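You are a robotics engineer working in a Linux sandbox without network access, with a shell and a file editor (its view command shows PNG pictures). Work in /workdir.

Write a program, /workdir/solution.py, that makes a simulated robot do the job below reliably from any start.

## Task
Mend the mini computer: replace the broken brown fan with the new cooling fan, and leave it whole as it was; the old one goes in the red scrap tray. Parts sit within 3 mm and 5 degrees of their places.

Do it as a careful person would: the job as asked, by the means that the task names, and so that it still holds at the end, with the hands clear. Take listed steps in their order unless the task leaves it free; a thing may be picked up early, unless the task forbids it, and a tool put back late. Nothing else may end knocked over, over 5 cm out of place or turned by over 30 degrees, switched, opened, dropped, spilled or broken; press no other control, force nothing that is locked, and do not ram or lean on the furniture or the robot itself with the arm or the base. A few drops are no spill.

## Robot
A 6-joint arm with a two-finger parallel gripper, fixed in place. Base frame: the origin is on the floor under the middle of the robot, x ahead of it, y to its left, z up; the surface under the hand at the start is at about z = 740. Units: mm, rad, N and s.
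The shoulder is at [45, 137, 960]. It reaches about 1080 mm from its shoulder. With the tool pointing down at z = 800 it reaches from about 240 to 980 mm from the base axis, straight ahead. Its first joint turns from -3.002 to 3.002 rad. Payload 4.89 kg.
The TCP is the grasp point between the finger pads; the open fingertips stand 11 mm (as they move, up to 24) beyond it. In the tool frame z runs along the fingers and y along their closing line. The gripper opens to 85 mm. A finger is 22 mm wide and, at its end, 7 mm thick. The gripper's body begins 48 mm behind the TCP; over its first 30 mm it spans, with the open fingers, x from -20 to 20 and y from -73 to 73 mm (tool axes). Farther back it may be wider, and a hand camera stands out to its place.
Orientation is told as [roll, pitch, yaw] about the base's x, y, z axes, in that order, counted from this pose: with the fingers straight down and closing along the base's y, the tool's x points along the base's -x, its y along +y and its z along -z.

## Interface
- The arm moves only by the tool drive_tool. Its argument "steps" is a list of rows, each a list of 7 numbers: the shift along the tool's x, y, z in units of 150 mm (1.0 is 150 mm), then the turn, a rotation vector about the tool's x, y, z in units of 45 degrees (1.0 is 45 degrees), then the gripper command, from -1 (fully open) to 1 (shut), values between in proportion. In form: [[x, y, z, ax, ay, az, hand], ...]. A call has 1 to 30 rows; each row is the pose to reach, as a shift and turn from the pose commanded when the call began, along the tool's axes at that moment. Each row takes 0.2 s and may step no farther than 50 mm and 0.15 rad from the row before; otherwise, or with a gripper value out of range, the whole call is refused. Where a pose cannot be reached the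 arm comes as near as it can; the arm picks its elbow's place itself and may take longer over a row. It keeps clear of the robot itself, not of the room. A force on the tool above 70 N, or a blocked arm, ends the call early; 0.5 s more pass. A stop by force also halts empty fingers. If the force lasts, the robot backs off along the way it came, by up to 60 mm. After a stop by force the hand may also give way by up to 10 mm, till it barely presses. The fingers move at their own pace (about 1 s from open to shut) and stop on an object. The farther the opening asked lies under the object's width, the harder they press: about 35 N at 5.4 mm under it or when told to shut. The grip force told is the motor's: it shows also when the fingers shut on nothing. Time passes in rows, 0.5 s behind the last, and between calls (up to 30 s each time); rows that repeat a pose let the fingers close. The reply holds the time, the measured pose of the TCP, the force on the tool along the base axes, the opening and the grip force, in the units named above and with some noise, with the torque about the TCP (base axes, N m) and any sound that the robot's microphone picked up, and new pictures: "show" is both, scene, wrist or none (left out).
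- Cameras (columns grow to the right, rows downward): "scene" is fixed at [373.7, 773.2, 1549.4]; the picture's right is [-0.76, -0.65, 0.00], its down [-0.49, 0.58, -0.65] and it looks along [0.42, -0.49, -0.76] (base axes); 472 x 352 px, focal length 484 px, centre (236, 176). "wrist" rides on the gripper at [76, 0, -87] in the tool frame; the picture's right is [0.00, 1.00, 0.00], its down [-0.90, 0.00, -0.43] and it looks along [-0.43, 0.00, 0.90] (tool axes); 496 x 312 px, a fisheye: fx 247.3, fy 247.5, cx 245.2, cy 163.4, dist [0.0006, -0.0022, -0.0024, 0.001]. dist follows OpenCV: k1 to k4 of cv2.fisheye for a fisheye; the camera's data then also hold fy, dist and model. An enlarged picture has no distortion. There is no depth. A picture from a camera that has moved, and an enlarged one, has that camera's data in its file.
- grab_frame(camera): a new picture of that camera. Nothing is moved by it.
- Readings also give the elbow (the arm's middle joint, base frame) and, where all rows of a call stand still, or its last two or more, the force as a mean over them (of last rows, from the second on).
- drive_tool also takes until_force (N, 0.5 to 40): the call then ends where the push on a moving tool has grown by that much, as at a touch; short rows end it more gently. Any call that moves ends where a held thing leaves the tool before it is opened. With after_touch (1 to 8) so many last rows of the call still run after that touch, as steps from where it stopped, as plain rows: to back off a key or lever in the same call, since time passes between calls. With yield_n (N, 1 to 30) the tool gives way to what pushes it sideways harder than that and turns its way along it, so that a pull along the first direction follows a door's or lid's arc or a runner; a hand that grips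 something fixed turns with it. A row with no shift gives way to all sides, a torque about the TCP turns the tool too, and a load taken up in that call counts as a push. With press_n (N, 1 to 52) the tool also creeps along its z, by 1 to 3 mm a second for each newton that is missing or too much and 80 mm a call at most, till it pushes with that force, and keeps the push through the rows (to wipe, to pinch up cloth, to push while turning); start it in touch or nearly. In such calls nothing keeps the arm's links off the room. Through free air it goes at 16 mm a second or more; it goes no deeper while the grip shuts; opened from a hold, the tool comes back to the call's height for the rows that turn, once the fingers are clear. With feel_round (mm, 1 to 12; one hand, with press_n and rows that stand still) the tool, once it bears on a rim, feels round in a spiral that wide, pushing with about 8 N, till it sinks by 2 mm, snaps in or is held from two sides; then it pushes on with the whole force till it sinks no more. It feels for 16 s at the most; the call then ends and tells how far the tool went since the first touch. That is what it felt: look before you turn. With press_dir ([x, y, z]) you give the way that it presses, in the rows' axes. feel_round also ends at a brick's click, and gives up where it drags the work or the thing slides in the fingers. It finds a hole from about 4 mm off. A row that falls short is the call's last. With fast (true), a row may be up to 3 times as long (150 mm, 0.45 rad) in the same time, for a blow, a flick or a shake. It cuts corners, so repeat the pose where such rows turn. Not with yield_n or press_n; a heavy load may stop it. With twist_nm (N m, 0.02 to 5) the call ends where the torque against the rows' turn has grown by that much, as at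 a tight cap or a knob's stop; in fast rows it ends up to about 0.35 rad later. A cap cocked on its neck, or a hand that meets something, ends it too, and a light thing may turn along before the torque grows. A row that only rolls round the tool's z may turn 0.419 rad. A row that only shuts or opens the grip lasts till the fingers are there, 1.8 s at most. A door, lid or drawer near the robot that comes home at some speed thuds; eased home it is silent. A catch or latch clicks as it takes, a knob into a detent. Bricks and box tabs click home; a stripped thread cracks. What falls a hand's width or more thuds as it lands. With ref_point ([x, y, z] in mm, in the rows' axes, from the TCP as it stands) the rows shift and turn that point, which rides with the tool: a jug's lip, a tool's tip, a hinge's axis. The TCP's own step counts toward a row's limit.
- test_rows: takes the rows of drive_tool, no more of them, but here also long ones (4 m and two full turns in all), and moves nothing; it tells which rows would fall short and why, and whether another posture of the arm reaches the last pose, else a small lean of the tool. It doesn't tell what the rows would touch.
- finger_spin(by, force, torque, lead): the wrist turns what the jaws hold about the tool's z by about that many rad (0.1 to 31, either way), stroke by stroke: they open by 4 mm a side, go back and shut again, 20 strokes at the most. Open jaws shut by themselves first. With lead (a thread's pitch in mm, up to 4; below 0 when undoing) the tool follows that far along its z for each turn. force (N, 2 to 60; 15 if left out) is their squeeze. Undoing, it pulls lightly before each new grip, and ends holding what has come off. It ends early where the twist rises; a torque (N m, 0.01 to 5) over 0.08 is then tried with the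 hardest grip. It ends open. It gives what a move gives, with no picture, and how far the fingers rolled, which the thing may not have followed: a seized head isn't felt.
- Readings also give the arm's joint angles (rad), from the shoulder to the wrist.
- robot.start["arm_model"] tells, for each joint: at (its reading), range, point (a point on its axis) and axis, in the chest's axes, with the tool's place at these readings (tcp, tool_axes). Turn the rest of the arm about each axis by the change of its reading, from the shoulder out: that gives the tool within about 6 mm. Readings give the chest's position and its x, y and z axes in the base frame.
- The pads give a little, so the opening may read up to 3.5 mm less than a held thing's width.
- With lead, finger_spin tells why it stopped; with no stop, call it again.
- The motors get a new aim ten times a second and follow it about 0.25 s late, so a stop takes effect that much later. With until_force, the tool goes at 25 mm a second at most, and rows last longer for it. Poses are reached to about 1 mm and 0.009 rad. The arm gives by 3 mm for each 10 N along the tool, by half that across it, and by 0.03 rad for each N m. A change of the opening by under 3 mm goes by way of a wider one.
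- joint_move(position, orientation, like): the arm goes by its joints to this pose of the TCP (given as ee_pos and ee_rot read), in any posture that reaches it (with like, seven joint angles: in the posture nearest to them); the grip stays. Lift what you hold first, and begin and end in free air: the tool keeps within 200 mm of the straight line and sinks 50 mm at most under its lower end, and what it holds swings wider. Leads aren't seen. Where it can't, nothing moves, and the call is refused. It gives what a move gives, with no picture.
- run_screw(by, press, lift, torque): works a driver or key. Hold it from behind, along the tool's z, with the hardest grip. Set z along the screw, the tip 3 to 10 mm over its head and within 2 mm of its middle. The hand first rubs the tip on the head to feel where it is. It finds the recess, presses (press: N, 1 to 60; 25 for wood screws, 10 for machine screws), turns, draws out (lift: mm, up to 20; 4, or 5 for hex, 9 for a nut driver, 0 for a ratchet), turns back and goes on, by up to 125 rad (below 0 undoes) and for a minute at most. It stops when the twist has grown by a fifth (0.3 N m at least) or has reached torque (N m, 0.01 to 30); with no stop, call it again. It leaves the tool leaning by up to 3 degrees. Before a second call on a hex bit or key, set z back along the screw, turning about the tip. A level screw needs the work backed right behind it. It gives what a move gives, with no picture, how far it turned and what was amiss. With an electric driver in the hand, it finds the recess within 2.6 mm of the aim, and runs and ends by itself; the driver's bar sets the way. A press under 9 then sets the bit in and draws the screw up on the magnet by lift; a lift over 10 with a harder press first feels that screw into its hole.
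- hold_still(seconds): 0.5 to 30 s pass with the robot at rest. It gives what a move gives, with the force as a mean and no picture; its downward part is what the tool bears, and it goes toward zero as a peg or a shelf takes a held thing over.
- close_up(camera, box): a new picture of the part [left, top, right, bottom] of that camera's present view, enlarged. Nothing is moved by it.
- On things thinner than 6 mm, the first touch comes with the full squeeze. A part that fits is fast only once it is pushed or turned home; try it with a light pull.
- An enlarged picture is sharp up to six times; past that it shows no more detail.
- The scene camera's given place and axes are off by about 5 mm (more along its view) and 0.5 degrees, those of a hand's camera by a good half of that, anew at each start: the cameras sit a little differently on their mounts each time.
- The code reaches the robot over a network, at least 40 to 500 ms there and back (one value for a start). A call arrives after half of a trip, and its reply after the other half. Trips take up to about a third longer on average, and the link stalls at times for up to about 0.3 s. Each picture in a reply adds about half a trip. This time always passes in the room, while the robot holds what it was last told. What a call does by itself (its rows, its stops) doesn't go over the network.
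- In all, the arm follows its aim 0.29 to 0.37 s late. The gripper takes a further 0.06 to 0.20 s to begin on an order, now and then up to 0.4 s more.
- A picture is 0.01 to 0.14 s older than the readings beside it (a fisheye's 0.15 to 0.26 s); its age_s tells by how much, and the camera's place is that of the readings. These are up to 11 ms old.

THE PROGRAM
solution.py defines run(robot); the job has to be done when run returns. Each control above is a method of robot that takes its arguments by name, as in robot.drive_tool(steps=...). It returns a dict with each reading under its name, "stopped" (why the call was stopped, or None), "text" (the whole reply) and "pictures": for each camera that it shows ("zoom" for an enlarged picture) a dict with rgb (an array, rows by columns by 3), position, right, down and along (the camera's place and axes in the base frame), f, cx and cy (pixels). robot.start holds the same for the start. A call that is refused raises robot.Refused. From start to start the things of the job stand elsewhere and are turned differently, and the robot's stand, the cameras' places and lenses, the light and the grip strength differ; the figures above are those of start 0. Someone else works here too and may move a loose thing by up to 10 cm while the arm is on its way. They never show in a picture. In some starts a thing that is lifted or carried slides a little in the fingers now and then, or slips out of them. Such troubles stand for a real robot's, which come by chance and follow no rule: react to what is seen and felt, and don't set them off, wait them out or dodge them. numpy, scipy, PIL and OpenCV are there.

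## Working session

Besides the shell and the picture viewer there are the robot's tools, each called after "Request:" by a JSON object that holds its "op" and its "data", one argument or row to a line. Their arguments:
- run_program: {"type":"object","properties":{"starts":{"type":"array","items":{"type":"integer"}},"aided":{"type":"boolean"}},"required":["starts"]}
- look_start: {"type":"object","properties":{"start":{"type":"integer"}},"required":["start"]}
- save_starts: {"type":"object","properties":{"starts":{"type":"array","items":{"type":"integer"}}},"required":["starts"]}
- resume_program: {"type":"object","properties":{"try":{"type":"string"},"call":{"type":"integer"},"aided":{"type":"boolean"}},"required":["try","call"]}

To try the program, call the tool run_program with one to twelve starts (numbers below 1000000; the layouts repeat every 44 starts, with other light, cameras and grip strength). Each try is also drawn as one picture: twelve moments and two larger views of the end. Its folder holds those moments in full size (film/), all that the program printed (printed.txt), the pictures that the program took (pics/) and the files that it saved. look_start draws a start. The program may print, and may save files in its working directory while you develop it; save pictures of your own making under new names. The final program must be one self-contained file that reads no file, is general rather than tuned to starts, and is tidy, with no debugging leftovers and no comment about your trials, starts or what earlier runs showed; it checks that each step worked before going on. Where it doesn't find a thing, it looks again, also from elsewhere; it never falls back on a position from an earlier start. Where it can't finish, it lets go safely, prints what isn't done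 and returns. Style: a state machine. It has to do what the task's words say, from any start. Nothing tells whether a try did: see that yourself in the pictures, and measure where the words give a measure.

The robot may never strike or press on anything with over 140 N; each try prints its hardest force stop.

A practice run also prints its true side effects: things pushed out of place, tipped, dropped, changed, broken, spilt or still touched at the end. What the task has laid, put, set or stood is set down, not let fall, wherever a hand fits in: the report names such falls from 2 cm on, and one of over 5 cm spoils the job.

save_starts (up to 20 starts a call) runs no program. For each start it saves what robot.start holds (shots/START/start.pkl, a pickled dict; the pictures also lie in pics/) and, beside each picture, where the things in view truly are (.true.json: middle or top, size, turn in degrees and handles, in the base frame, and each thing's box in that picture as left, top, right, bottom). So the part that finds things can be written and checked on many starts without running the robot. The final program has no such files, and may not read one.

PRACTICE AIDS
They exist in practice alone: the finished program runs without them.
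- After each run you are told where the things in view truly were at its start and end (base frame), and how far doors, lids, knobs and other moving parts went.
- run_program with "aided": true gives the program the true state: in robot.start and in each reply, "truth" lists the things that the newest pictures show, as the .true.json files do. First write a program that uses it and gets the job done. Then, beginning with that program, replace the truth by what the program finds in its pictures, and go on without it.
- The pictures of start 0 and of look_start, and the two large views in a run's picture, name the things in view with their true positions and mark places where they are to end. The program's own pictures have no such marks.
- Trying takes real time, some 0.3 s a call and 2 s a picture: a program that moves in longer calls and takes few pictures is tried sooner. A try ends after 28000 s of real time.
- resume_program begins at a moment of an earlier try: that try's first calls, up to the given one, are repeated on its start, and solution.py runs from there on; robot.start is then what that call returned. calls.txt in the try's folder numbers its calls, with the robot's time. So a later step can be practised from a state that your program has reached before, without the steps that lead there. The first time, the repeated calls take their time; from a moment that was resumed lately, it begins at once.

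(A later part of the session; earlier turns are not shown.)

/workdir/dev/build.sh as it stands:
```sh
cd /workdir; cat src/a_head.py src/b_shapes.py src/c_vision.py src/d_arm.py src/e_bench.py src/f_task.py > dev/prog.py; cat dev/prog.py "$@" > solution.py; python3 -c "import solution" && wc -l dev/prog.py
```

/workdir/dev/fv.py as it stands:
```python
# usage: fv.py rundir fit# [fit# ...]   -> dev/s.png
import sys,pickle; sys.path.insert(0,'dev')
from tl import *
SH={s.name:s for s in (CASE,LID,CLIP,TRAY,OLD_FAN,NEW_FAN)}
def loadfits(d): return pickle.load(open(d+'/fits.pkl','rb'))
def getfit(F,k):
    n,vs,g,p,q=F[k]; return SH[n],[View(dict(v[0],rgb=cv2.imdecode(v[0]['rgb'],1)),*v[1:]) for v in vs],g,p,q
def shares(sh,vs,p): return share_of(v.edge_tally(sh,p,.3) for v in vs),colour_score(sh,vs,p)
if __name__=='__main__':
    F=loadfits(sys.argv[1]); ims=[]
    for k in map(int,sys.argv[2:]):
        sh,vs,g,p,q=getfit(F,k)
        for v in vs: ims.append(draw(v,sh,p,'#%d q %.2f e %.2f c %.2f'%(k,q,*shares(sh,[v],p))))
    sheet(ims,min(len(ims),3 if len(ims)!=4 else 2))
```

```bash
cd /workdir && sed -n 128,215p runs/030_start24/log.txt | cut -c1-190; echo; echo ======= 37; sed -n 75,175p runs/030_start37/log.txt | cut -c1-190
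```

```text
 179.2 c81     fit#28 old fan   704.0  638.8  822.8 yaw  -64.5 tilt  0.1 q 0.96 e0.93 6d
 179.2 c81    in hand True [ -0.   -1.2 -16.9] [  0.   -0.1 -90.3]
 179.2 c81  INDUCED old fan 0.67 [ 57. -49.  53.]
 179.2 c82          TRUTH broken brown fan [692.0, 582.0, 769.0] -70.0 13
 186.1 c84    TROUBLE the held thing left the tool
 186.1 c84  PRINT Trouble with the step to put the old fan in the tray: the held thing left the tool
 186.1 c84  recover
 186.1 c84  let_go
 188.1 c85        drive   667.3  508.9  840.0 yaw    7.6 tilt  0.2 err [0. 0. 0.] F [0.1, -0.6, -0.2] o 66.0  
 190.4 c86        drive   667.4  508.9  865.1 yaw    7.6 tilt  0.2 err [0.1 0.1 0.1] F [1.1, 0.8, 0.4] o 66.0  
 191.5 c87  scrap_old_fan
 191.5 c87  locate old fan
 193.2 c88        drive   667.2  508.8  869.8 yaw    7.6 tilt  0.2 err [-0.2 -0.1  0.3] F [0.2, -0.7, -0.5] o 66.0  
 193.2 c88  study old fan
 198.4 c89        drive   667.9  547.8 1020.2 yaw  -87.7 tilt  0.1 err [0.3 0.1 0.2] F [-0.4, -0.5, 0.3] o 66.0  
 204.8 c91        drive   632.8  487.3 1020.1 yaw   30.2 tilt  0.2 err [-0.1 -0.3  0.1] F [0.1, -0.5, -0.9] o 66.0  
 211.2 c93        drive   702.4  488.0 1019.7 yaw  148.1 tilt  0.2 err [ 0.1  0.  -0.3] F [0.3, 0.0, 0.2] o 66.0  
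 211.2 c94        attitude   692.6  582.1  768.9 yaw -159.9 tilt 13.1 q 0.84
 211.2 c94        attitude   692.6  582.1  768.9 yaw   20.1 tilt 13.1 q 0.84
 211.2 c94        attitude   692.6  582.1  768.9 yaw  105.6 tilt 167.0 q 0.76
 211.2 c94     fit#29 old fan   692.6  582.1  768.9 yaw -159.9 tilt 13.1 q 0.84 FALLEN 150.0 12s
 225.2 c95        drive   708.8  548.9 1019.9 yaw  151.4 tilt  0.1 err [-0.6  0.5 -0.1] F [0.7, -0.4, 1.2] o 66.0  
 231.6 c97        drive   658.8  560.3 1020.3 yaw   33.5 tilt  0.1 err [-0.5  0.3  0.3] F [-0.3, 0.1, -0.8] o 66.0  
 238.0 c99        drive   665.0  596.8 1020.5 yaw  -84.6 tilt  0.3 err [ 0.  -0.3  0.5] F [-0.4, -0.3, 0.5] o 66.0  
 238.0 c100       attitude   692.4  582.1  767.4 yaw  110.2 tilt 12.1 q 0.82
 238.0 c100       attitude   692.4  582.1  767.4 yaw  -69.9 tilt 12.1 q 0.82
 238.0 c100       attitude   692.3  582.0  767.4 yaw   24.1 tilt 167.9 q 0.73
 238.0 c100    fit#30 old fan   692.4  582.1  767.4 yaw  -69.9 tilt 12.1 q 0.82 FALLEN 25.0 11s
 238.0 c100 locate tray
 254.2 c101       drive   597.6  265.9  851.9 yaw  -31.8 tilt  0.1 err [ 0.4  0.  -0.1] F [0.7, 0.0, 0.0] o 66.0  
 254.2 c102    fit#31 tray   596.4  266.5  752.5 yaw   58.4 tilt  0.0 q 0.94 e0.91 
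 254.2 c102 pick old fan
 254.2 c102   grip w 50 o 66.0 at [ 0. 14. 18.] rel tilt 15   706.5  583.1  785.4 yaw   18.5 tilt 19.1 cost 101.2
 258.9 c103       drive   694.3  562.8  851.8 yaw   18.5 tilt 19.0 err [-0.2 -0.6 -0.2] F [-0.9, -0.3, -0.3] o 66.0  
 264.6 c104       drive   706.8  582.6  785.6 yaw   18.5 tilt 19.0 err [ 0.3 -0.5  0.2] F [0.8, -0.4, 0.2] o 66.0  
 264.6 c105    fit#32 old fan   692.4  581.3  769.2 yaw  -70.0 tilt 12.7 q 0.88 e0.90 6d
 264.6 c106         TRUTH mini computer case [705.0, 644.0, 770.0] -66.0 0
 264.6 c106         TRUTH broken brown fan [690.0, 583.0, 769.0] -68.0 13
 267.7 c106       drive   705.2  581.5  787.3 yaw   19.7 tilt 18.8 err [-1.3 -1.6  1.9] F [-4.2, -5.0, 3.3] o 55.7  
 267.7 c106   TROUBLE the fingers missed the old fan
 267.7 c106 PRINT Trouble with the step to put the old fan in the tray: the fingers missed the old fan
 267.7 c106 recover
 267.7 c106 let_go
 267.7 c107         TRUTH broken brown fan [690.0, 583.0, 769.0] -67.0 13
 270.1 c107       drive   704.9  581.4  787.3 yaw   19.8 tilt 18.9 err [-1.6 -1.7  1.9] F [0.2, 0.8, -0.5] o 66.3  
 272.4 c108       drive   702.4  576.1  808.7 yaw   18.8 tilt 19.0 err [ 0.2 -0.  -0.3] F [0.1, 0.0, 0.0] o 66.3  
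 273.5 c109 scrap_old_fan
 273.5 c109 locate old fan
 275.4 c110       drive   702.3  576.1  851.8 yaw   18.8 tilt 18.9 err [-0.1  0.  -0.2] F [0.3, 0.4, 0.5] o 66.3  
 275.4 c110 study old fan
 281.0 c111       drive   664.8  596.9 1019.6 yaw  -84.6 tilt  0.2 err [-0.1 -0.3 -0.4] F [0.1, 0.9, -0.2] o 66.3  
 287.4 c113       drive   658.9  560.3 1019.8 yaw   33.7 tilt  0.1 err [-0.2  0.4 -0.2] F [0.6, -0.3, -0.2] o 66.3  
 293.8 c115       drive   709.6  548.5 1020.2 yaw  151.3 tilt  0.1 err [0.2 0.  0.2] F [0.3, -0.8, 0.1] o 66.3  
 293.8 c116       attitude   690.0  582.9  768.5 yaw  113.0 tilt 13.0 q 0.80
 293.8 c116       attitude   690.0  582.9  768.5 yaw  -67.0 tilt 13.0 q 0.80
 293.8 c116       attitude   690.0  582.8  768.5 yaw -157.2 tilt 167.1 q 0.72
 293.8 c116    fit#33 old fan   690.0  582.9  768.5 yaw  -67.0 tilt 13.0 q 0.80 FALLEN 150.0 11s
 307.2 c117       drive   707.7  549.9 1020.2 yaw  151.3 tilt  0.1 err [-0.3 -0.2  0.2] F [-0.9, 0.4, 0.9] o 66.3  
 313.6 c119       drive   656.7  560.8 1020.2 yaw   33.9 tilt  0.2 err [-0.1  0.2  0.2] F [0.4, -0.1, -0.1] o 66.3  
 320.0 c121       drive   663.3  598.2 1019.4 yaw  -84.6 tilt  0.0 err [-0.  -0.5 -0.6] F [0.3, 0.3, 0.1] o 66.3  
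 320.0 c122       attitude   690.2  582.9  767.5 yaw  -66.9 tilt 12.4 q 0.79
 320.0 c122       attitude   690.2  582.9  767.6 yaw -167.3 tilt 167.6 q 0.70
 320.0 c122       attitude   690.2  582.9  767.5 yaw  -77.5 tilt 167.6 q 0.70
 320.0 c122    fit#34 old fan   690.2  582.9  767.5 yaw  -66.9 tilt 12.4 q 0.79 FALLEN 25.0 13s
 320.0 c122 locate tray
 337.9 c123       drive   596.5  266.8  851.8 yaw  -31.9 tilt  0.2 err [ 0.1  0.3 -0.2] F [-0.1, -0.5, -0.1] o 66.3  
 337.9 c124    fit#35 tray   596.5  266.4  752.5 yaw   58.3 tilt  0.0 q 0.94 e0.91 
 337.9 c124 pick old fan
 337.9 c124   grip w 50 o 66.0 at [-24.   0.  18.] rel tilt 15   682.1  601.1  790.8 yaw  112.9 tilt  2.8 cost 121.5
 343.3 c125       drive   637.9  434.8  851.3 yaw   42.6 tilt  1.3 err [-0.3 -0.1 -0.7] F [0.2, -0.2, 0.7] o 66.3  
 347.6 c126       drive   679.8  602.7  852.7 yaw  113.0 tilt  2.8 err [-0.2 -0.6  0.7] F [-0.3, -0.4, 0.1] o 66.3  
 352.7 c127       drive   682.3  601.4  790.7 yaw  113.0 tilt  2.8 err [ 0.2  0.3 -0.1] F [-0.7, -0.3, 0.3] o 66.3  
 352.7 c128    fit#36 old fan   690.7  582.7  768.6 yaw  -66.9 tilt 12.9 q 0.80 e0.73 6d
 352.7 c129         TRUTH mini computer case [707.0, 645.0, 770.0] -66.0 0
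 352.7 c129         TRUTH broken brown fan [690.0, 583.0, 769.0] -66.0 13
 359.3 c129       drive   679.6  600.7  791.6 yaw  113.4 tilt  2.7 err [-2.5 -0.4  0.8] F [-6.0, -1.5, 2.9] o 54.1  
 359.3 c129   TROUBLE the fingers missed the old fan
 359.3 c129 PRINT Trouble with the step to put the old fan in the tray: the fingers missed the old fan
 359.3 c129 recover
 359.3 c129 let_go
 361.0 c130       drive   679.5  600.8  791.5 yaw  113.5 tilt  2.7 err [-2.6 -0.3  0.7] F [-0.3, 0.0, 0.9] o 66.4  
 363.3 c131       drive   680.9  602.3  816.3 yaw  112.9 tilt  2.8 err [-0.3  0.3  0.6] F [-1.1, 0.6, 0.2] o 66.4  
 364.4 c132 scrap_old_fan
 364.4 c132 locate old fan
 366.3 c133       drive   681.0  601.9  851.6 yaw  112.9 tilt  2.8 err [ 0.1 -0.4 -0.4] F [0.3, 0.2, 0.1] o 66.4  
 366.3 c133 study old fan
 371.8 c134       drive   671.6  600.6  936.0 yaw   14.0 tilt  1.3 err [-0.6  0.1  0. ] F [0.3, 0.2, 0.8] o 66.4  
 377.3 c135       drive   663.6  598.8 1020.3 yaw  -84.7 tilt  0.3 err [0.2 0.1 0.3] F [0.5, -0.4, 0.6] o 66.4  

======= 37
  78.2 c47    in hand True [ -0.6  -0.8 -23.4] [ 0.1 -0.1 -0.1]
  78.2 c47  park
  78.2 c47  INDUCED clip 0.15 [-17. -20.  54.]
  78.2 c48          TRUTH blue fan clip [291.0, 816.0, 762.0] 152.0 97
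  80.9 c49          TRUTH blue fan clip [294.0, 816.0, 762.0] 153.0 97
  82.6 c50          TRUTH blue fan clip [295.0, 816.0, 762.0] 154.0 98
  83.7 c50    TROUBLE the held thing left the tool
  83.7 c50  PRINT Trouble with the step to take the fan clip off: the held thing left the tool
  83.7 c50  recover
  83.7 c50  let_go
  85.5 c51        drive   249.9  785.9  847.0 yaw   44.5 tilt  0.2 err [0.1 0.  0. ] F [-0.4, 1.1, -0.4] o 28.9  
  87.7 c52        drive   249.8  785.7  872.0 yaw   44.5 tilt  0.2 err [-0.  -0.3  0. ] F [-0.4, 0.4, -0.5] o 28.9  
  88.8 c53  remove_clip
  88.8 c53  locate clip
  88.8 c53  study clip
  94.0 c54        drive   225.7  816.6 1020.2 yaw  -51.0 tilt  0.3 err [-0.4 -0.4  0.2] F [-0.2, -0.7, 1.0] o 28.9  
 100.3 c56        drive   234.7  748.0 1020.0 yaw   66.6 tilt  0.2 err [ 0.5 -0.   0. ] F [-0.3, -0.9, -0.6] o 28.9  
 106.6 c58        drive   288.9  789.9 1020.6 yaw -175.1 tilt  0.3 err [-0.7  0.1  0.6] F [0.2, 0.1, -0.6] o 28.9  
 106.6 c59        attitude   295.0  816.0  762.2 yaw -117.1 tilt 102.1 q 0.76
 106.6 c59        attitude   295.0  816.0  762.3 yaw   62.9 tilt 102.2 q 0.76
 106.6 c59        attitude   295.0  816.0  762.3 yaw   62.7 tilt 102.2 q 0.77
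 106.6 c59     fit#19 clip   295.0  816.0  762.3 yaw   62.7 tilt 102.2 q 0.77 FALLEN 150.0 8s
 116.7 c60        drive   329.8  806.1 1020.3 yaw -177.0 tilt  0.2 err [-0.5  0.2  0.3] F [0.3, -0.5, 0.0] o 28.9  
 123.0 c62        drive   277.5  780.1 1019.4 yaw   64.7 tilt  0.1 err [-0.5  0.3 -0.6] F [-0.2, 0.1, 0.3] o 28.9  
 129.2 c64        drive   266.2  824.3 1019.8 yaw  -53.5 tilt  0.1 err [-0.1 -0.3 -0.2] F [0.3, 0.2, 0.1] o 28.9  
 129.2 c65        attitude   296.7  816.0  764.5 yaw -121.0 tilt 90.9 q 0.73
 129.2 c65        attitude   295.7  816.0  760.7 yaw   63.7 tilt 97.3 q 0.79
 129.2 c65        attitude   295.7  816.0  760.7 yaw -116.4 tilt 97.4 q 0.79
 129.2 c65     fit#20 clip   295.7  816.0  760.7 yaw -116.4 tilt 97.4 q 0.79 FALLEN 25.0 9s
 129.2 c65  pick clip
 129.2 c65    grip w 33.4 o 49.4 at [ 0. 27.  9.] rel tilt 90   306.9  810.6  786.7 yaw  -26.3 tilt  7.4 cost 27.9
 141.4 c66        drive   315.4  806.7  851.9 yaw  -26.6 tilt  7.4 err [ 0.9 -0.3 -0.1] F [-0.2, -0.3, -1.2] o 28.9  
 142.8 c67        drive   315.3  806.8  852.0 yaw  -26.1 tilt  7.4 err [ 0.8 -0.2  0. ] F [0.5, -0.3, 0.0] o 49.8  
 148.1 c68        drive   306.2  810.5  787.3 yaw  -26.1 tilt  7.4 err [-0.7 -0.1  0.6] F [0.4, -0.8, 0.2] o 49.8  
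 148.1 c69     fit#21 clip   295.8  815.3  760.6 yaw   62.2 tilt 96.9 q 0.81 e0.76 6d
 148.1 c70          TRUTH mini computer case [339.0, 794.0, 770.0] -44.0 0
 148.1 c70          TRUTH blue fan clip [295.0, 814.0, 763.0] 136.0 98
 148.1 c70          TRUTH broken brown fan [339.0, 795.0, 774.0] -46.0 1
 150.3 c70        drive   306.0  809.0  791.6 yaw  -27.7 tilt  7.3 err [-0.9 -1.6  4.9] F [-3.9, -10.5, 9.8] o 29.6  
 150.3 c71          TRUTH mini computer case [350.0, 806.0, 770.0] -47.0 0
 150.3 c71          TRUTH blue fan clip [305.0, 831.0, 763.0] 71.0 90
 150.3 c71          TRUTH broken brown fan [351.0, 806.0, 773.0] -47.0 0
 151.7 c71        drive   305.9  809.7  792.5 yaw  -27.3 tilt  7.4 err [-1.  -0.9 -8.2] F [-0.2, -1.2, 0.4] o 0.0  stopped in row 4: the held thing left the tool; the commanded pose is 
 151.7 c71    TROUBLE the part slipped out of the fingers
 151.7 c71  PRINT Trouble with the step to take the fan clip off: the part slipped out of the fingers
 151.7 c71  recover
 151.7 c71  let_go
 151.7 c72          TRUTH blue fan clip [308.0, 833.0, 762.0] 156.0 97
 151.7 c72          TRUTH broken brown fan [351.0, 805.0, 773.0] -47.0 0
 153.5 c72        drive   306.6  810.2  792.5 yaw  -27.3 tilt  7.3 err [-0.3 -0.4  0. ] F [3.4, 3.8, -1.3] o 50.0  
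 153.5 c73          TRUTH mini computer case [349.0, 805.0, 770.0] -47.0 0
 153.5 c73          TRUTH blue fan clip [310.0, 833.0, 762.0] 157.0 97
 153.5 c73          TRUTH broken brown fan [350.0, 805.0, 773.0] -47.0 0
 155.7 c73        drive   308.1  807.7  817.1 yaw  -27.3 tilt  7.4 err [-1.7 -1.5 -0.2] F [-0.3, -0.3, 0.7] o 50.0  
 156.8 c74  remove_clip
 156.8 c74  locate clip
 158.6 c75        drive   308.5  808.9  852.1 yaw  -27.3 tilt  7.4 err [0.4 1.2 0.1] F [-0.2, 0.7, 0.1] o 50.0  
 158.6 c75  study clip
 161.4 c76        drive   267.4  825.1 1020.1 yaw  -53.4 tilt  0.1 err [0.9 0.6 0.1] F [-0.7, 0.0, -0.3] o 50.0  
 167.7 c78        drive   279.1  780.6 1019.7 yaw   64.8 tilt  0.3 err [ 0.6  0.1 -0.3] F [-0.2, -0.7, -0.5] o 50.0  
 174.1 c80        drive   330.1  805.4 1020.3 yaw -177.1 tilt  0.2 err [-0.4 -0.4  0.3] F [-0.6, -0.8, 0.0] o 50.0  
 174.1 c81        attitude   309.3  833.2  763.1 yaw   64.1 tilt 106.9 q 0.75
 174.1 c81        attitude   309.3  833.2  763.1 yaw   64.2 tilt 106.9 q 0.75
 174.1 c81        attitude   309.3  833.1  763.1 yaw -116.0 tilt 107.0 q 0.75
 174.1 c81     fit#22 clip   309.3  833.2  763.1 yaw   64.1 tilt 106.9 q 0.75 FALLEN 150.0 9s
 184.7 c82        drive   337.7  804.2 1020.7 yaw -177.6 tilt  0.2 err [0.  0.8 0.7] F [-0.2, -0.9, 0.1] o 50.0  
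 190.9 c84        drive   291.4  796.9 1019.5 yaw   64.4 tilt  0.2 err [-0.7 -0.2 -0.5] F [0.3, -0.5, 0.8] o 50.0  
 197.2 c86        drive   275.0  821.6 1019.3 yaw  -54.2 tilt  0.0 err [-0.3 -0.7 -0.7] F [0.4, 0.3, 0.4] o 50.0  
 197.2 c87        attitude   310.3  833.4  761.0 yaw   67.1 tilt 97.6 q 0.78
 197.2 c87        attitude   310.3  833.4  761.0 yaw   67.1 tilt 97.6 q 0.78
 197.2 c87        attitude   310.3  833.4  761.0 yaw   67.1 tilt 97.7 q 0.78
 197.2 c87     fit#23 clip   310.3  833.4  761.0 yaw   67.1 tilt 97.7 q 0.78 FALLEN 25.0 8s
 197.2 c87  pick clip
 197.2 c87    grip w 33.4 o 49.4 at [ 0. 27.  9.] rel tilt 90   321.8  828.4  787.0 yaw  -23.1 tilt  7.7 cost 95.9
 208.7 c88        drive   331.4  826.2  851.5 yaw  -22.9 tilt  7.7 err [ 1.6  1.4 -0.5] F [-0.6, 0.9, 0.2] o 50.0  
 208.7 c89          TRUTH blue fan clip [310.0, 834.0, 762.0] 157.0 97
 208.7 c89          TRUTH broken brown fan [350.0, 805.0, 774.0] -47.0 0
 213.3 c89        drive   324.4  827.8  802.8 yaw  -22.9 tilt  7.7 err [ 2.6 -0.6 15.8] F [0.5, 0.3, 2.4] o 50.0  stopped in row 20: the force on the tool changed by as much as was ask
 213.3 c89    TROUBLE the fingers met something on their way to the clip
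 213.3 c89  PRINT Trouble with the step to take the fan clip off: the fingers met something on their way to the clip
 213.3 c89  recover
 213.3 c89  let_go
 213.3 c90          TRUTH blue fan clip [314.0, 834.0, 762.0] 161.0 98
 213.3 c90          TRUTH broken brown fan [350.0, 805.0, 773.0] -47.0 0
 215.6 c90        drive   326.3  826.3  827.0 yaw  -22.9 tilt  7.7 err [-0.5  0.1 -0.6] F [0.7, -0.6, 0.3] o 50.0  
 215.6 c91          TRUTH blue fan clip [315.0, 834.0, 762.0] 161.0 98
 216.6 c91  remove_clip
 216.6 c91  locate clip
 218.3 c92        drive   326.2  826.5  852.8 yaw  -22.9 tilt  7.7 err [-0.1  0.2  0.8] F [0.1, -0.4, 0.4] o 50.0  
 218.3 c92  study clip
 221.1 c93        drive   276.4  821.5 1019.5 yaw  -54.3 tilt  0.2 err [ 0.2 -0.6 -0.5] F [-0.7, -0.5, 0.0] o 50.0  
 227.4 c95        drive   293.3  797.3 1020.0 yaw   64.3 tilt  0.2 err [ 0.3 -0.   0. ] F [-0.5, 0.0, -0.8] o 50.0  
 233.7 c97        drive   339.2  802.0 1019.5 yaw -177.9 tilt  0.3 err [ 0.7 -1.1 -0.5] F [-0.6, 0.2, 0.0] o 50.0  
 233.7 c98        attitude   314.2  833.6  763.1 yaw   68.8 tilt 107.9 q 0.77
 233.7 c98        attitude   314.2  833.6  763.1 yaw   68.7 tilt 107.9 q 0.77
 233.7 c98        attitude   314.2  833.6  763.1 yaw   68.8 tilt 107.9 q 0.77
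 233.7 c98     fit#24 clip   314.2  833.6  763.1 yaw   68.8 tilt 107.9 q 0.77 FALLEN 150.0 8s
 243.6 c99        drive   341.7  801.7 1019.9 yaw -177.9 tilt  0.3 err [-0.1 -0.2 -0.1] F [-0.2, -0.1, 0.1] o 50.0  
 249.8 c101       drive   296.8  797.8 1020.0 yaw   64.1 tilt  0.1 err [0.  0.2 0. ] F [-0.6, -0.2, -0.1] o 50.0  
 256.1 c103       drive   279.2  821.3 1019.8 yaw  -54.4 tilt  0.0 err [-0.5  0.2 -0.2] F [0.1, -0.5, -0.1] o 50.0  
 256.1 c104       attitude   315.4  833.3  761.2 yaw   71.3 tilt 97.5 q 0.78
```

```bash
cd /workdir && sed -n 156,440p runs/030_start43/log.txt | cut -c1-170 | grep -v "drive.*F \[[^]]*\] o [0-9.]*  $" | head -220
```

```text
 200.4 c92    in hand True [ -0.3  -0.2 -16.1] [-0.5  0.2 90.1]
 200.4 c92  insert
 200.4 c92  INDUCED new fan 0.6 [ 11. -38.  53.]
 200.4 c93          TRUTH cooling fan [785.0, 522.0, 775.0] 84.0 159
 208.4 c95    TROUBLE the held thing left the tool
 208.4 c95  PRINT Trouble with the step to fit the new fan: the held thing left the tool
 208.4 c95  recover
 208.4 c95  let_go
 214.3 c98  fit_new_fan
 214.3 c98  locate new fan
 216.1 c99  study new fan
 238.4 c106       attitude   784.7  521.5  774.3 yaw  -95.4 tilt 20.4 q 0.69
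 238.4 c106       attitude   790.6  509.2  760.7 yaw  158.6 tilt 88.3 q 0.62
 238.4 c106       attitude   784.8  521.5  774.1 yaw   32.9 tilt 159.6 q 0.79
 238.4 c106    fit#34 new fan   784.8  521.5  774.1 yaw   32.9 tilt 159.6 q 0.79 FALLEN 150.0 10s
 264.9 c112       attitude   785.2  522.0  774.6 yaw   84.7 tilt 21.1 q 0.63
 264.9 c112       attitude   804.8  520.5  765.0 yaw -128.9 tilt 106.6 q 0.60
 264.9 c112       attitude   785.2  522.0  774.5 yaw   28.6 tilt 159.4 q 0.74
 264.9 c112    fit#35 new fan   785.2  522.0  774.5 yaw   28.6 tilt 159.4 q 0.74 FALLEN 25.0 11s
 264.9 c112 pick new fan
 264.9 c112   grip w 50 o 66.0 at [ -0. -24. -18.] rel tilt 165   789.1  538.5  799.9 yaw   85.5 tilt  7.6 cost 33.6
 291.1 c115       drive   790.5  538.4  813.8 yaw   85.4 tilt  7.5 err [ 1.4 -0.1 13.9] F [0.0, 1.9, -0.4] o 65.9  stopped in row 15: the force on the tool changed by as 
 291.1 c115   TROUBLE the fingers met something on their way to the new fan
 291.1 c115 PRINT Trouble with the step to fit the new fan: the fingers met something on their way to the new fan
 291.1 c115 recover
 291.1 c115 let_go
 294.7 c117 fit_new_fan
 294.7 c117 locate new fan
 296.4 c118 study new fan
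 320.4 c125       attitude   784.5  521.7  774.4 yaw  174.6 tilt 20.4 q 0.68
 320.4 c125       attitude   803.4  521.5  766.6 yaw -131.2 tilt 109.5 q 0.69
 320.4 c125       attitude   784.5  521.7  774.4 yaw  -55.9 tilt 159.6 q 0.79
 320.4 c125    fit#36 new fan   784.5  521.7  774.4 yaw  -55.9 tilt 159.6 q 0.79 FALLEN 150.0 11s
 347.9 c131       attitude   785.1  521.4  773.6 yaw  -95.3 tilt 20.6 q 0.64
 347.9 c131       attitude   785.1  521.4  773.6 yaw -153.0 tilt 159.4 q 0.77
 347.9 c131       attitude   785.1  521.4  773.6 yaw -152.8 tilt 159.5 q 0.77
 347.9 c131    fit#37 new fan   785.1  521.4  773.6 yaw -153.0 tilt 159.4 q 0.77 FALLEN 25.0 13s
 347.9 c131 pick new fan
 347.9 c131   grip w 50 o 57.0 at [  0. -24. -18.] rel tilt 165   788.9  537.9  799.1 yaw  -94.6 tilt  7.4 cost 30.6
 371.5 c135    fit#38 new fan   785.1  522.0  774.5 yaw   31.2 tilt 159.5 q 0.93 e0.91 6d
 371.5 c136         TRUTH cooling fan [786.0, 522.0, 775.0] 83.0 159
 374.5 c137         TRUTH cooling fan [784.0, 524.0, 788.0] 83.0 159
 377.2 c138         TRUTH cooling fan [785.0, 523.0, 835.0] 83.0 159
 379.4 c139    fit#39 new fan   784.5  522.5  834.6 yaw   30.1 tilt 159.1 q 0.91 e0.92 6d
 379.4 c139   in hand True [ 17.2  -0.9 -24.3] [-120.7 -118.1   16.3]
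 379.4 c139 insert
 379.4 c139   TROUBLE the new fan hangs askew and has to be taken anew
 379.4 c139 PRINT Trouble with the step to fit the new fan: the new fan hangs askew and has to be taken anew
 379.4 c139 recover
 379.4 c139 park
 379.4 c140         TRUTH cooling fan [800.0, 290.0, 840.0] 88.0 111
 385.2 c141    fit#40 new fan   799.6  290.3  840.4 yaw    1.3 tilt 111.2 q 0.95 e0.92 6d
 385.2 c141   in hand True [ 16.8  -0.6 -25.6] [-118.2 -116.7   19.2]
 385.2 c142         TRUTH cooling fan [800.0, 367.0, 766.0] 87.0 114
 392.6 c142       drive   800.3  359.4  796.0 yaw  -90.5 tilt 48.0 err [ -0.5 -13.3  14.3] F [0.5, 0.4, -0.3] o 50.2  stopped in row 28: the force on the tool changed by 
 392.6 c142   lower -> -0.0
 392.6 c142 let_go
 392.6 c143         TRUTH cooling fan [801.0, 379.0, 747.0] 89.0 180
 397.6 c145 let_go
 401.2 c147 fit_new_fan
 401.2 c147 locate new fan
 402.9 c148 study new fan
 420.0 c154       attitude   799.9  378.4  747.9 yaw   -0.5 tilt  1.4 q 0.72
 420.0 c154       attitude   819.1  534.9  777.3 yaw -136.3 tilt 87.7 q 0.77
 420.0 c154       attitude   799.9  378.4  748.0 yaw   88.0 tilt 178.8 q 0.69
 420.0 c154    fit#41 new fan   819.1  534.9  777.3 yaw -136.3 tilt 87.7 q 0.77 FALLEN 150.0 11s
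 448.4 c160       attitude   813.7  531.7  759.9 yaw  -88.6 tilt 106.0 q 0.58
 448.4 c160       attitude   814.3  533.2  748.2 yaw    6.5 tilt 81.4 q 0.56
 448.4 c160       attitude   821.8  527.0  762.2 yaw  -84.3 tilt 79.7 q 0.51
 448.4 c160    fit#42 new fan   813.7  531.7  759.9 yaw  -88.6 tilt 106.0 q 0.58 FALLEN 25.0 15s
 448.4 c160 find new fan
 469.6 c161 scan new fan wrist
 469.6 c163    fit#43 new fan   800.3  377.7  747.5 yaw   -0.8 tilt  0.0 q 0.78 e0.87 
 469.6 c163 study new fan
 491.4 c169       attitude   800.0  378.4  748.1 yaw   89.5 tilt  1.4 q 0.73
 491.4 c169       attitude   817.8  532.9  779.2 yaw -130.6 tilt 87.5 q 0.83
 491.4 c169       attitude   800.0  378.5  748.2 yaw -101.2 tilt 178.8 q 0.69
 491.4 c169    fit#44 new fan   817.8  532.9  779.2 yaw -130.6 tilt 87.5 q 0.83 FALLEN 150.0 13s
 521.5 c175       attitude   814.2  533.6  750.7 yaw -173.7 tilt 81.3 q 0.56
 521.5 c175       attitude   821.4  525.1  755.4 yaw   49.6 tilt 75.1 q 0.59
 521.5 c175       attitude   817.1  532.5  752.9 yaw   99.4 tilt 106.0 q 0.55
 521.5 c175    fit#45 new fan   821.4  525.1  755.4 yaw   49.6 tilt 75.1 q 0.59 FALLEN 25.0 15s
 521.5 c175   TROUBLE the new fan is nowhere to be seen
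 521.5 c175 PRINT Trouble with the step to fit the new fan: the new fan is nowhere to be seen
 521.5 c175 recover
 521.5 c175 let_go
 537.8 c176 fit_new_fan
 537.8 c176 locate new fan
 543.6 c178    fit#46 new fan   799.6  378.5  747.5 yaw   -0.8 tilt  0.0 q 0.78 e0.86 
 543.6 c178 pick new fan
 553.6 c181    fit#47 new fan   799.8  378.9  747.2 yaw   -0.8 tilt  0.3 q 0.78 e0.87 6d
 553.6 c182         TRUTH cooling fan [800.0, 378.0, 748.0] 89.0 180
 556.9 c183         TRUTH cooling fan [799.0, 379.0, 760.0] 89.0 180
 559.5 c184         TRUTH cooling fan [800.0, 377.0, 824.0] 89.0 180
 561.9 c185    fit#48 new fan   799.0  377.2  823.5 yaw   -1.0 tilt  0.3 q 0.77 e0.84 6d
 561.9 c185   in hand True [ -0.9  -0.3 -17.4] [-0.2 -0.6 -0.1]
 561.9 c185 insert
 561.9 c186         TRUTH cooling fan [768.0, 569.0, 824.0] 143.0 179
 566.9 c187    fit#49 case   767.3  567.5  770.0 yaw  -36.7 tilt  0.0 q 0.84 e0.82 
 566.9 c188    fit#50 new fan   767.2  568.5  824.1 yaw   53.1 tilt  0.3 q 0.77 e0.84 6d
 566.9 c188   in hand True [ -0.7   0.7 -17.2] [-0.3 -0.5 -0.2]
 566.9 c189         TRUTH cooling fan [768.0, 568.0, 788.0] 143.0 179
 573.4 c190         TRUTH cooling fan [769.0, 568.0, 774.0] 144.0 180
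 577.7 c190       drive   768.8  567.7  790.5 yaw   53.7 tilt  0.3 err [ 0.3 -0.1 16.6] F [-0.9, 0.6, 0.2] o 50.1  stopped in row 17: the force on the tool changed by as 
 577.7 c190   lower -> -0.2
 577.7 c190 let_go
 577.7 c191         TRUTH cooling fan [769.0, 568.0, 773.0] 144.0 180
 582.7 c193 fit_new_fan
 582.7 c193 locate new fan
 585.1 c195    fit#51 new fan   768.0  567.4  773.5 yaw   53.6 tilt  0.0 q 0.76 e0.83 
 585.1 c195 fit_clip
 585.1 c195 locate clip
 589.8 c197    fit#52 clip   540.1  679.7  747.5 yaw   53.4 tilt  0.0 q 0.93 e0.91 
 589.8 c197 pick clip
 599.4 c200    fit#53 clip   539.9  680.3  746.5 yaw   53.3 tilt  1.0 q 0.93 e0.90 6d
 599.4 c201         TRUTH blue fan clip [541.0, 681.0, 748.0] -37.0 0
 602.3 c202         TRUTH blue fan clip [540.0, 681.0, 761.0] -37.0 0
 604.9 c203         TRUTH blue fan clip [541.0, 681.0, 824.0] -37.0 0
 607.3 c204    fit#54 clip   540.2  680.9  823.9 yaw   53.0 tilt  0.1 q 0.94 e0.92 6d
 607.3 c204   in hand True [  0.1   0.4 -22.7] [-0.   0.2 -0.2]
 607.3 c204 insert
 607.3 c204 INDUCED clip 0.08 [-2. -1. 54.]
 607.3 c205         TRUTH blue fan clip [727.0, 585.0, 762.0] 158.0 164
 616.0 c207   TROUBLE the held thing left the tool
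 616.0 c207 PRINT Trouble with the step to put the clip back: the held thing left the tool
 616.0 c207 recover
 616.0 c207 let_go
 621.4 c210 fit_clip
 621.4 c210 locate clip
 621.4 c210 study clip
 643.8 c217       attitude   727.7  583.4  774.0 yaw   66.3 tilt  4.8 q 0.88
 643.8 c217       attitude   728.3  583.9  763.1 yaw -156.8 tilt 175.5 q 0.88
 643.8 c217       attitude   728.3  583.9  763.0 yaw   23.9 tilt 175.5 q 0.88
 643.8 c217    fit#55 clip   728.3  583.9  763.1 yaw -156.8 tilt 175.5 q 0.88 FALLEN 150.0 8s
 667.8 c223       attitude   726.8  584.0  773.9 yaw -113.9 tilt 16.7 q 0.76
 667.8 c223       attitude   729.9  582.8  773.5 yaw   67.3 tilt 20.6 q 0.77
 667.8 c223       attitude   729.2  583.7  762.8 yaw  111.2 tilt 170.1 q 0.80
 667.8 c223    fit#56 clip   729.2  583.7  762.8 yaw  111.2 tilt 170.1 q 0.80 FALLEN 25.0 8s
 667.8 c223 pick clip
 667.8 c223   grip w 16 o 23.0 at [-36.  -0. -26.] rel tilt 165   710.5  551.2  786.6 yaw   65.1 tilt 14.4 cost 75.9
 692.6 c228    fit#57 clip   727.6  582.3  760.5 yaw  145.7 tilt 173.0 q 0.81 e0.74 6d
 692.6 c229         TRUTH mini computer case [769.0, 568.0, 770.0] -37.0 0
 692.6 c229         TRUTH blue fan clip [726.0, 586.0, 766.0] -178.0 113
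 695.1 c229   TROUBLE the fingers missed the clip
 695.1 c229 PRINT Trouble with the step to put the clip back: the fingers missed the clip
 695.1 c229 recover
 695.1 c229 let_go
 695.1 c230         TRUTH blue fan clip [728.0, 585.0, 762.0] -85.0 89
 701.2 c232 fit_clip
 701.2 c232 locate clip
 703.1 c233 study clip
 726.0 c240       attitude   729.1  583.6  762.2 yaw   57.7 tilt 103.0 q 0.80
 726.0 c240       attitude   729.1  583.6  762.1 yaw -122.0 tilt 103.1 q 0.80
 726.0 c240       attitude   729.1  583.5  762.2 yaw -122.2 tilt 103.0 q 0.80
 726.0 c240    fit#58 clip   729.1  583.6  762.2 yaw   57.7 tilt 103.0 q 0.80 FALLEN 150.0 8s
 750.3 c246       attitude   729.7  583.2  760.7 yaw   60.9 tilt 101.9 q 0.76
 750.3 c246       attitude   729.6  583.4  761.0 yaw -118.9 tilt 100.5 q 0.73
 750.3 c246       attitude   729.4  583.9  762.9 yaw -115.2 tilt 100.4 q 0.73
 750.3 c246    fit#59 clip   729.7  583.2  760.7 yaw   60.9 tilt 101.9 q 0.76 FALLEN 25.0 9s
 750.3 c246 pick clip
 750.3 c246   grip w 33.4 o 49.4 at [ -0. -27.   9.] rel tilt 90   716.4  588.9  785.6 yaw  -26.9 tilt 12.0 cost 31.7
 770.8 c250    fit#60 clip   729.1  583.2  760.5 yaw   61.2 tilt 102.0 q 0.28 e0.31 6d
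 770.8 c250   TROUBLE the clip is no longer between the fingers
 770.8 c250 PRINT Trouble with the step to put the clip back: the clip is no longer between the fingers
 770.8 c250 recover
 770.8 c250 let_go
 775.2 c252 fit_clip
 775.2 c252 locate clip
 777.3 c253 study clip
 795.0 c259       attitude   729.4  583.7  760.9 yaw   60.4 tilt 103.2 q 0.81
 795.0 c259       attitude   729.4  583.5  760.5 yaw -118.6 tilt 103.2 q 0.80
 795.0 c259       attitude   729.5  583.8  760.5 yaw -119.6 tilt 103.5 q 0.81
 795.0 c259    fit#61 clip   729.5  583.8  760.5 yaw -119.6 tilt 103.5 q 0.81 FALLEN 150.0 10s
 820.5 c265       attitude   729.4  583.4  761.1 yaw -118.9 tilt 100.6 q 0.74
 820.5 c265       attitude   730.6  585.3  759.8 yaw -119.0 tilt 104.1 q 0.73
 820.5 c265       attitude   729.4  583.4  760.9 yaw   61.1 tilt 100.8 q 0.75
 820.5 c265    fit#62 clip   729.4  583.4  760.9 yaw   61.1 tilt 100.8 q 0.75 FALLEN 25.0 9s
 820.5 c265 pick clip
 820.5 c265   grip w 33.4 o 49.4 at [ -0. -27.   9.] rel tilt 90   716.6  588.9  786.1 yaw  153.2 tilt 11.0 cost 25.6
 848.0 c269    fit#63 clip   729.0  584.3  758.9 yaw   57.1 tilt 100.4 q 0.57 e0.56 6d
 848.0 c269   TROUBLE the clip is no longer between the fingers
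 848.0 c269 PRINT Trouble with the step to put the clip back: the clip is no longer between the fingers
 848.0 c269 recover
 848.0 c269 let_go
```

```bash
cd /workdir && sh dev/build.sh >/dev/null && python3 dev/fv.py runs/030_start43 46 48 51 41 && cp dev/s.png dev/s1.png && python3 dev/fv.py runs/030_start17 40 41; cat dev/tl.py | head -40; cat dev/g3.py dev/landed.py
```

```text
import sys,pickle,time; sys.path.insert(0,'dev')
exec(''.join(open(f'src/{n}.py').read() for n in ('a_head','b_shapes','c_vision')))
from v0 import load
FL=np.diag([-1.,1,-1])
NAME={'lid':'vented lid','clip':'blue fan clip','old fan':'broken brown fan','new fan':'cooling fan','tray':'red scrap tray','case':'mini computer case'}
def hand(e):
    T=np.eye(4); T[:3,:3]=e['ee'][1]@FL; T[:3,3]=e['ee'][0]; return T
def truth(e,sh):
    t=e['truth'][NAME[sh.name]]; return level(*t['centre'],np.radians(t['yaw'])+(np.pi/2 if sh is CLIP else 0))
def tabcol(e):
    v=View(e['P']); p=grid(range(400,850,10),range(-200,600,10),[740]); _,at,c=v.spot(p); return np.median(v.rgb[at][c],0)
def mk(e,mount,tb,extra=()):
    return View(e['P'],mount,tb,[(hand(e),b) for b in gripper_solids(e['o'])]+list(extra))
def draw(v,sh,pose,txt=''):
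    im=v.picture['rgb'][:,:,::-1].copy(); im[~v.clear]=im[~v.clear]//2+[60,0,60]
    px,at,cl,al,fa=v.outline(sh,pose); s=cl&fa
    d=np.rint(np.arctan2(al[:,1],al[:,0])*8/np.pi).astype(int)%8; D=v.edge_distance[(d,*at)]
    for p,dd in zip(px[s],D[s]): cv2.circle(im,tuple(np.rint(p*8).clip(-1e5,1e5).astype(int).tolist()),10,(0,255,0) if dd<1.6 else (0,0,255),-1,cv2.LINE_AA,3)
    cv2.putText(im,txt,(3,14),0,0.5,(0,255,255),1); return im
def sheet(ims,cols,sc=1,out='dev/s.png'):
    ims=[cv2.resize(i,None,fx=sc,fy=sc,interpolation=cv2.INTER_AREA) for i in ims]
    h=max(i.shape[0] for i in ims); w=max(i.shape[1] for i in ims)
    S=np.zeros(((len(ims)+cols-1)//cols*h,cols*w,3),np.uint8)
    for k,im in enumerate(ims): S[k//cols*h:k//cols*h+im.shape[0],k%cols*w:k%cols*w+im.shape[1]]=im
    cv2.imwrite(out,S)
def cal(L):
    tb=tabcol(L['survey']); vs=[mk(L[t],np.eye(4),tb) for t in ('lidA','lidB','vented lid')]
    g=truth(L['lidA'],LID)@level(4,-3,0,.05)
    F=[fit(LID,[v],g,(6,6,3,.005,.005,.06)) for v in vs]
    m,lid,r=calibrate(vs,[f[0] for f in F])
    return tb,m,lid,r,[round(float(f[1]),2) for f in F]
def fmt(T): return '%6.2f %6.2f %6.2f | %5.2f %5.2f %5.2f'%(*T[:3,3],*np.degrees(turn_of(T)))
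def rect(v,T,z,x0,x1,y0,y1,res,step=10):
    xs=np.arange(x0,x1,res); ys=np.arange(y1,y0,-res); X,Y=np.meshgrid(xs,ys)
    uv=v.project(apply(T,np.stack([X,Y,np.full_like(X,z)],-1).reshape(-1,3))).reshape(*X.shape,2).astype(np.float32)
    im=cv2.remap(v.picture['rgb'],uv,None,cv2.INTER_CUBIC)[:,:,::-1]; im=(255*(im/255.)**.7).astype(np.uint8)
    for x in range(int(np.ceil(x0/step))*step,int(x1),step):
        u=int((x-x0)/res); im[:8,u]=(0,255,255); im[-8:,u]=(0,255,255); cv2.putText(im,str(x),(u-10,20),0,.35,(0,255,255))
    for y in range(int(np.ceil(y0/step))*step,int(y1),step):
        u=min(int((y1-y)/res),len(im)-1); im[u,:8]=(0,255,255); im[u,-8:]=(0,255,255); cv2.putText(im,str(y),(10,u+4),0,.35,(0,255,255))
import sys,pickle,time; sys.path.insert(0,'dev')
exec(''.join(open(f'src/{n}.py').read() for n in ('a_head','b_shapes','c_vision','d_arm','e_bench','f_task')))
SH={s.name:s for s in (CASE,LID,CLIP,TRAY,OLD_FAN,NEW_FAN)}
def handler(case,part,pose):
    h=Handler.__new__(Handler); b=Bench.__new__(Bench); h.bench=b; b.held=None; b.poses={CASE:case,part:pose}
    if part is CLIP: b.poses[OLD_FAN]=case@SEATS[OLD_FAN]
    h.seats={p:[s] for p,s in SEATS.items()}; h.seats[NEW_FAN]=[SEATS[NEW_FAN]@a for a in NEW_FAN.alike]; h.failed_grips=[]
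    return h
if __name__=='__main__':
  for d,n,case,pose,res in pickle.load(open('dev/landed.pkl','rb')):
    part=SH[n]
    if part is OLD_FAN and tilt_of(pose)>np.pi/2: pose=pose@UPSIDE_DOWN
    h=handler(case,part,pose); t=time.time(); g=h.best_grip(part); t=time.time()-t
    p=between(case,pose); hand=pose@g.hand
    cr=h.bench.crowding(hand,g,part)
    print('%-12s %-7s'%(d,n),np.round(p[:3,3]).astype(int),'yaw %4.0f tilt %3.0f'%(np.degrees(yaw_of(p)),np.degrees(tilt_of(p))),'| crowd %3d w %4.1f'%(cr,g.width),'' if len(g)==3 else 'o %2.0f'%g.opening,'lean %2.0f rel %3.0f cost %4.1f'%(np.degrees(tilt_of(hand)),np.degrees(tilt_of(g.hand)),g.cost),'%.1fs'%t,res)
# poses in which dropped parts lay in the case, with the outcome of the first pick
import sys,glob,re,pickle; sys.path.insert(0,'dev')
import numpy as np
out=[]
for d in sorted(glob.glob('runs/0*')):
    try: F=pickle.load(open(d+'/fits.pkl','rb')); L=open(d+'/log.txt').read().split('\n')
    except Exception: continue
    case=None; seen=[]
    for i,l in enumerate(L):
        m=re.search(r'fit#(\d+) ([a-z ]+?) +[-\d].* q (\S+)',l)
        if not m: continue
        k=int(m[1])
        if k>=len(F): continue
        f=F[k]
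        if m[2]=='case' and float(m[3])>.72: case=f[3]
        if 'FALLEN 25' in l and case is not None and m[2]!='lid' and float(m[3])>.6:
            p=np.linalg.inv(case)@f[3]
            if abs(p[0,3])<85 and abs(p[1,3])<75 and not any(n==m[2] and np.linalg.norm(q[:3,3]-p[:3,3])<13 for n,q in seen):
                seen.append((m[2],p))
                nxt=next((x for x in L[i+1:] if 'TROUBLE' in x or 'in hand' in x),'')
                out.append((d[5:],m[2],case,f[3],nxt.split('TROUBLE')[-1][:32] if 'TROUBLE' in nxt else 'ok'))
pickle.dump(out,open('dev/landed.pkl','wb')); print(len(out))
```

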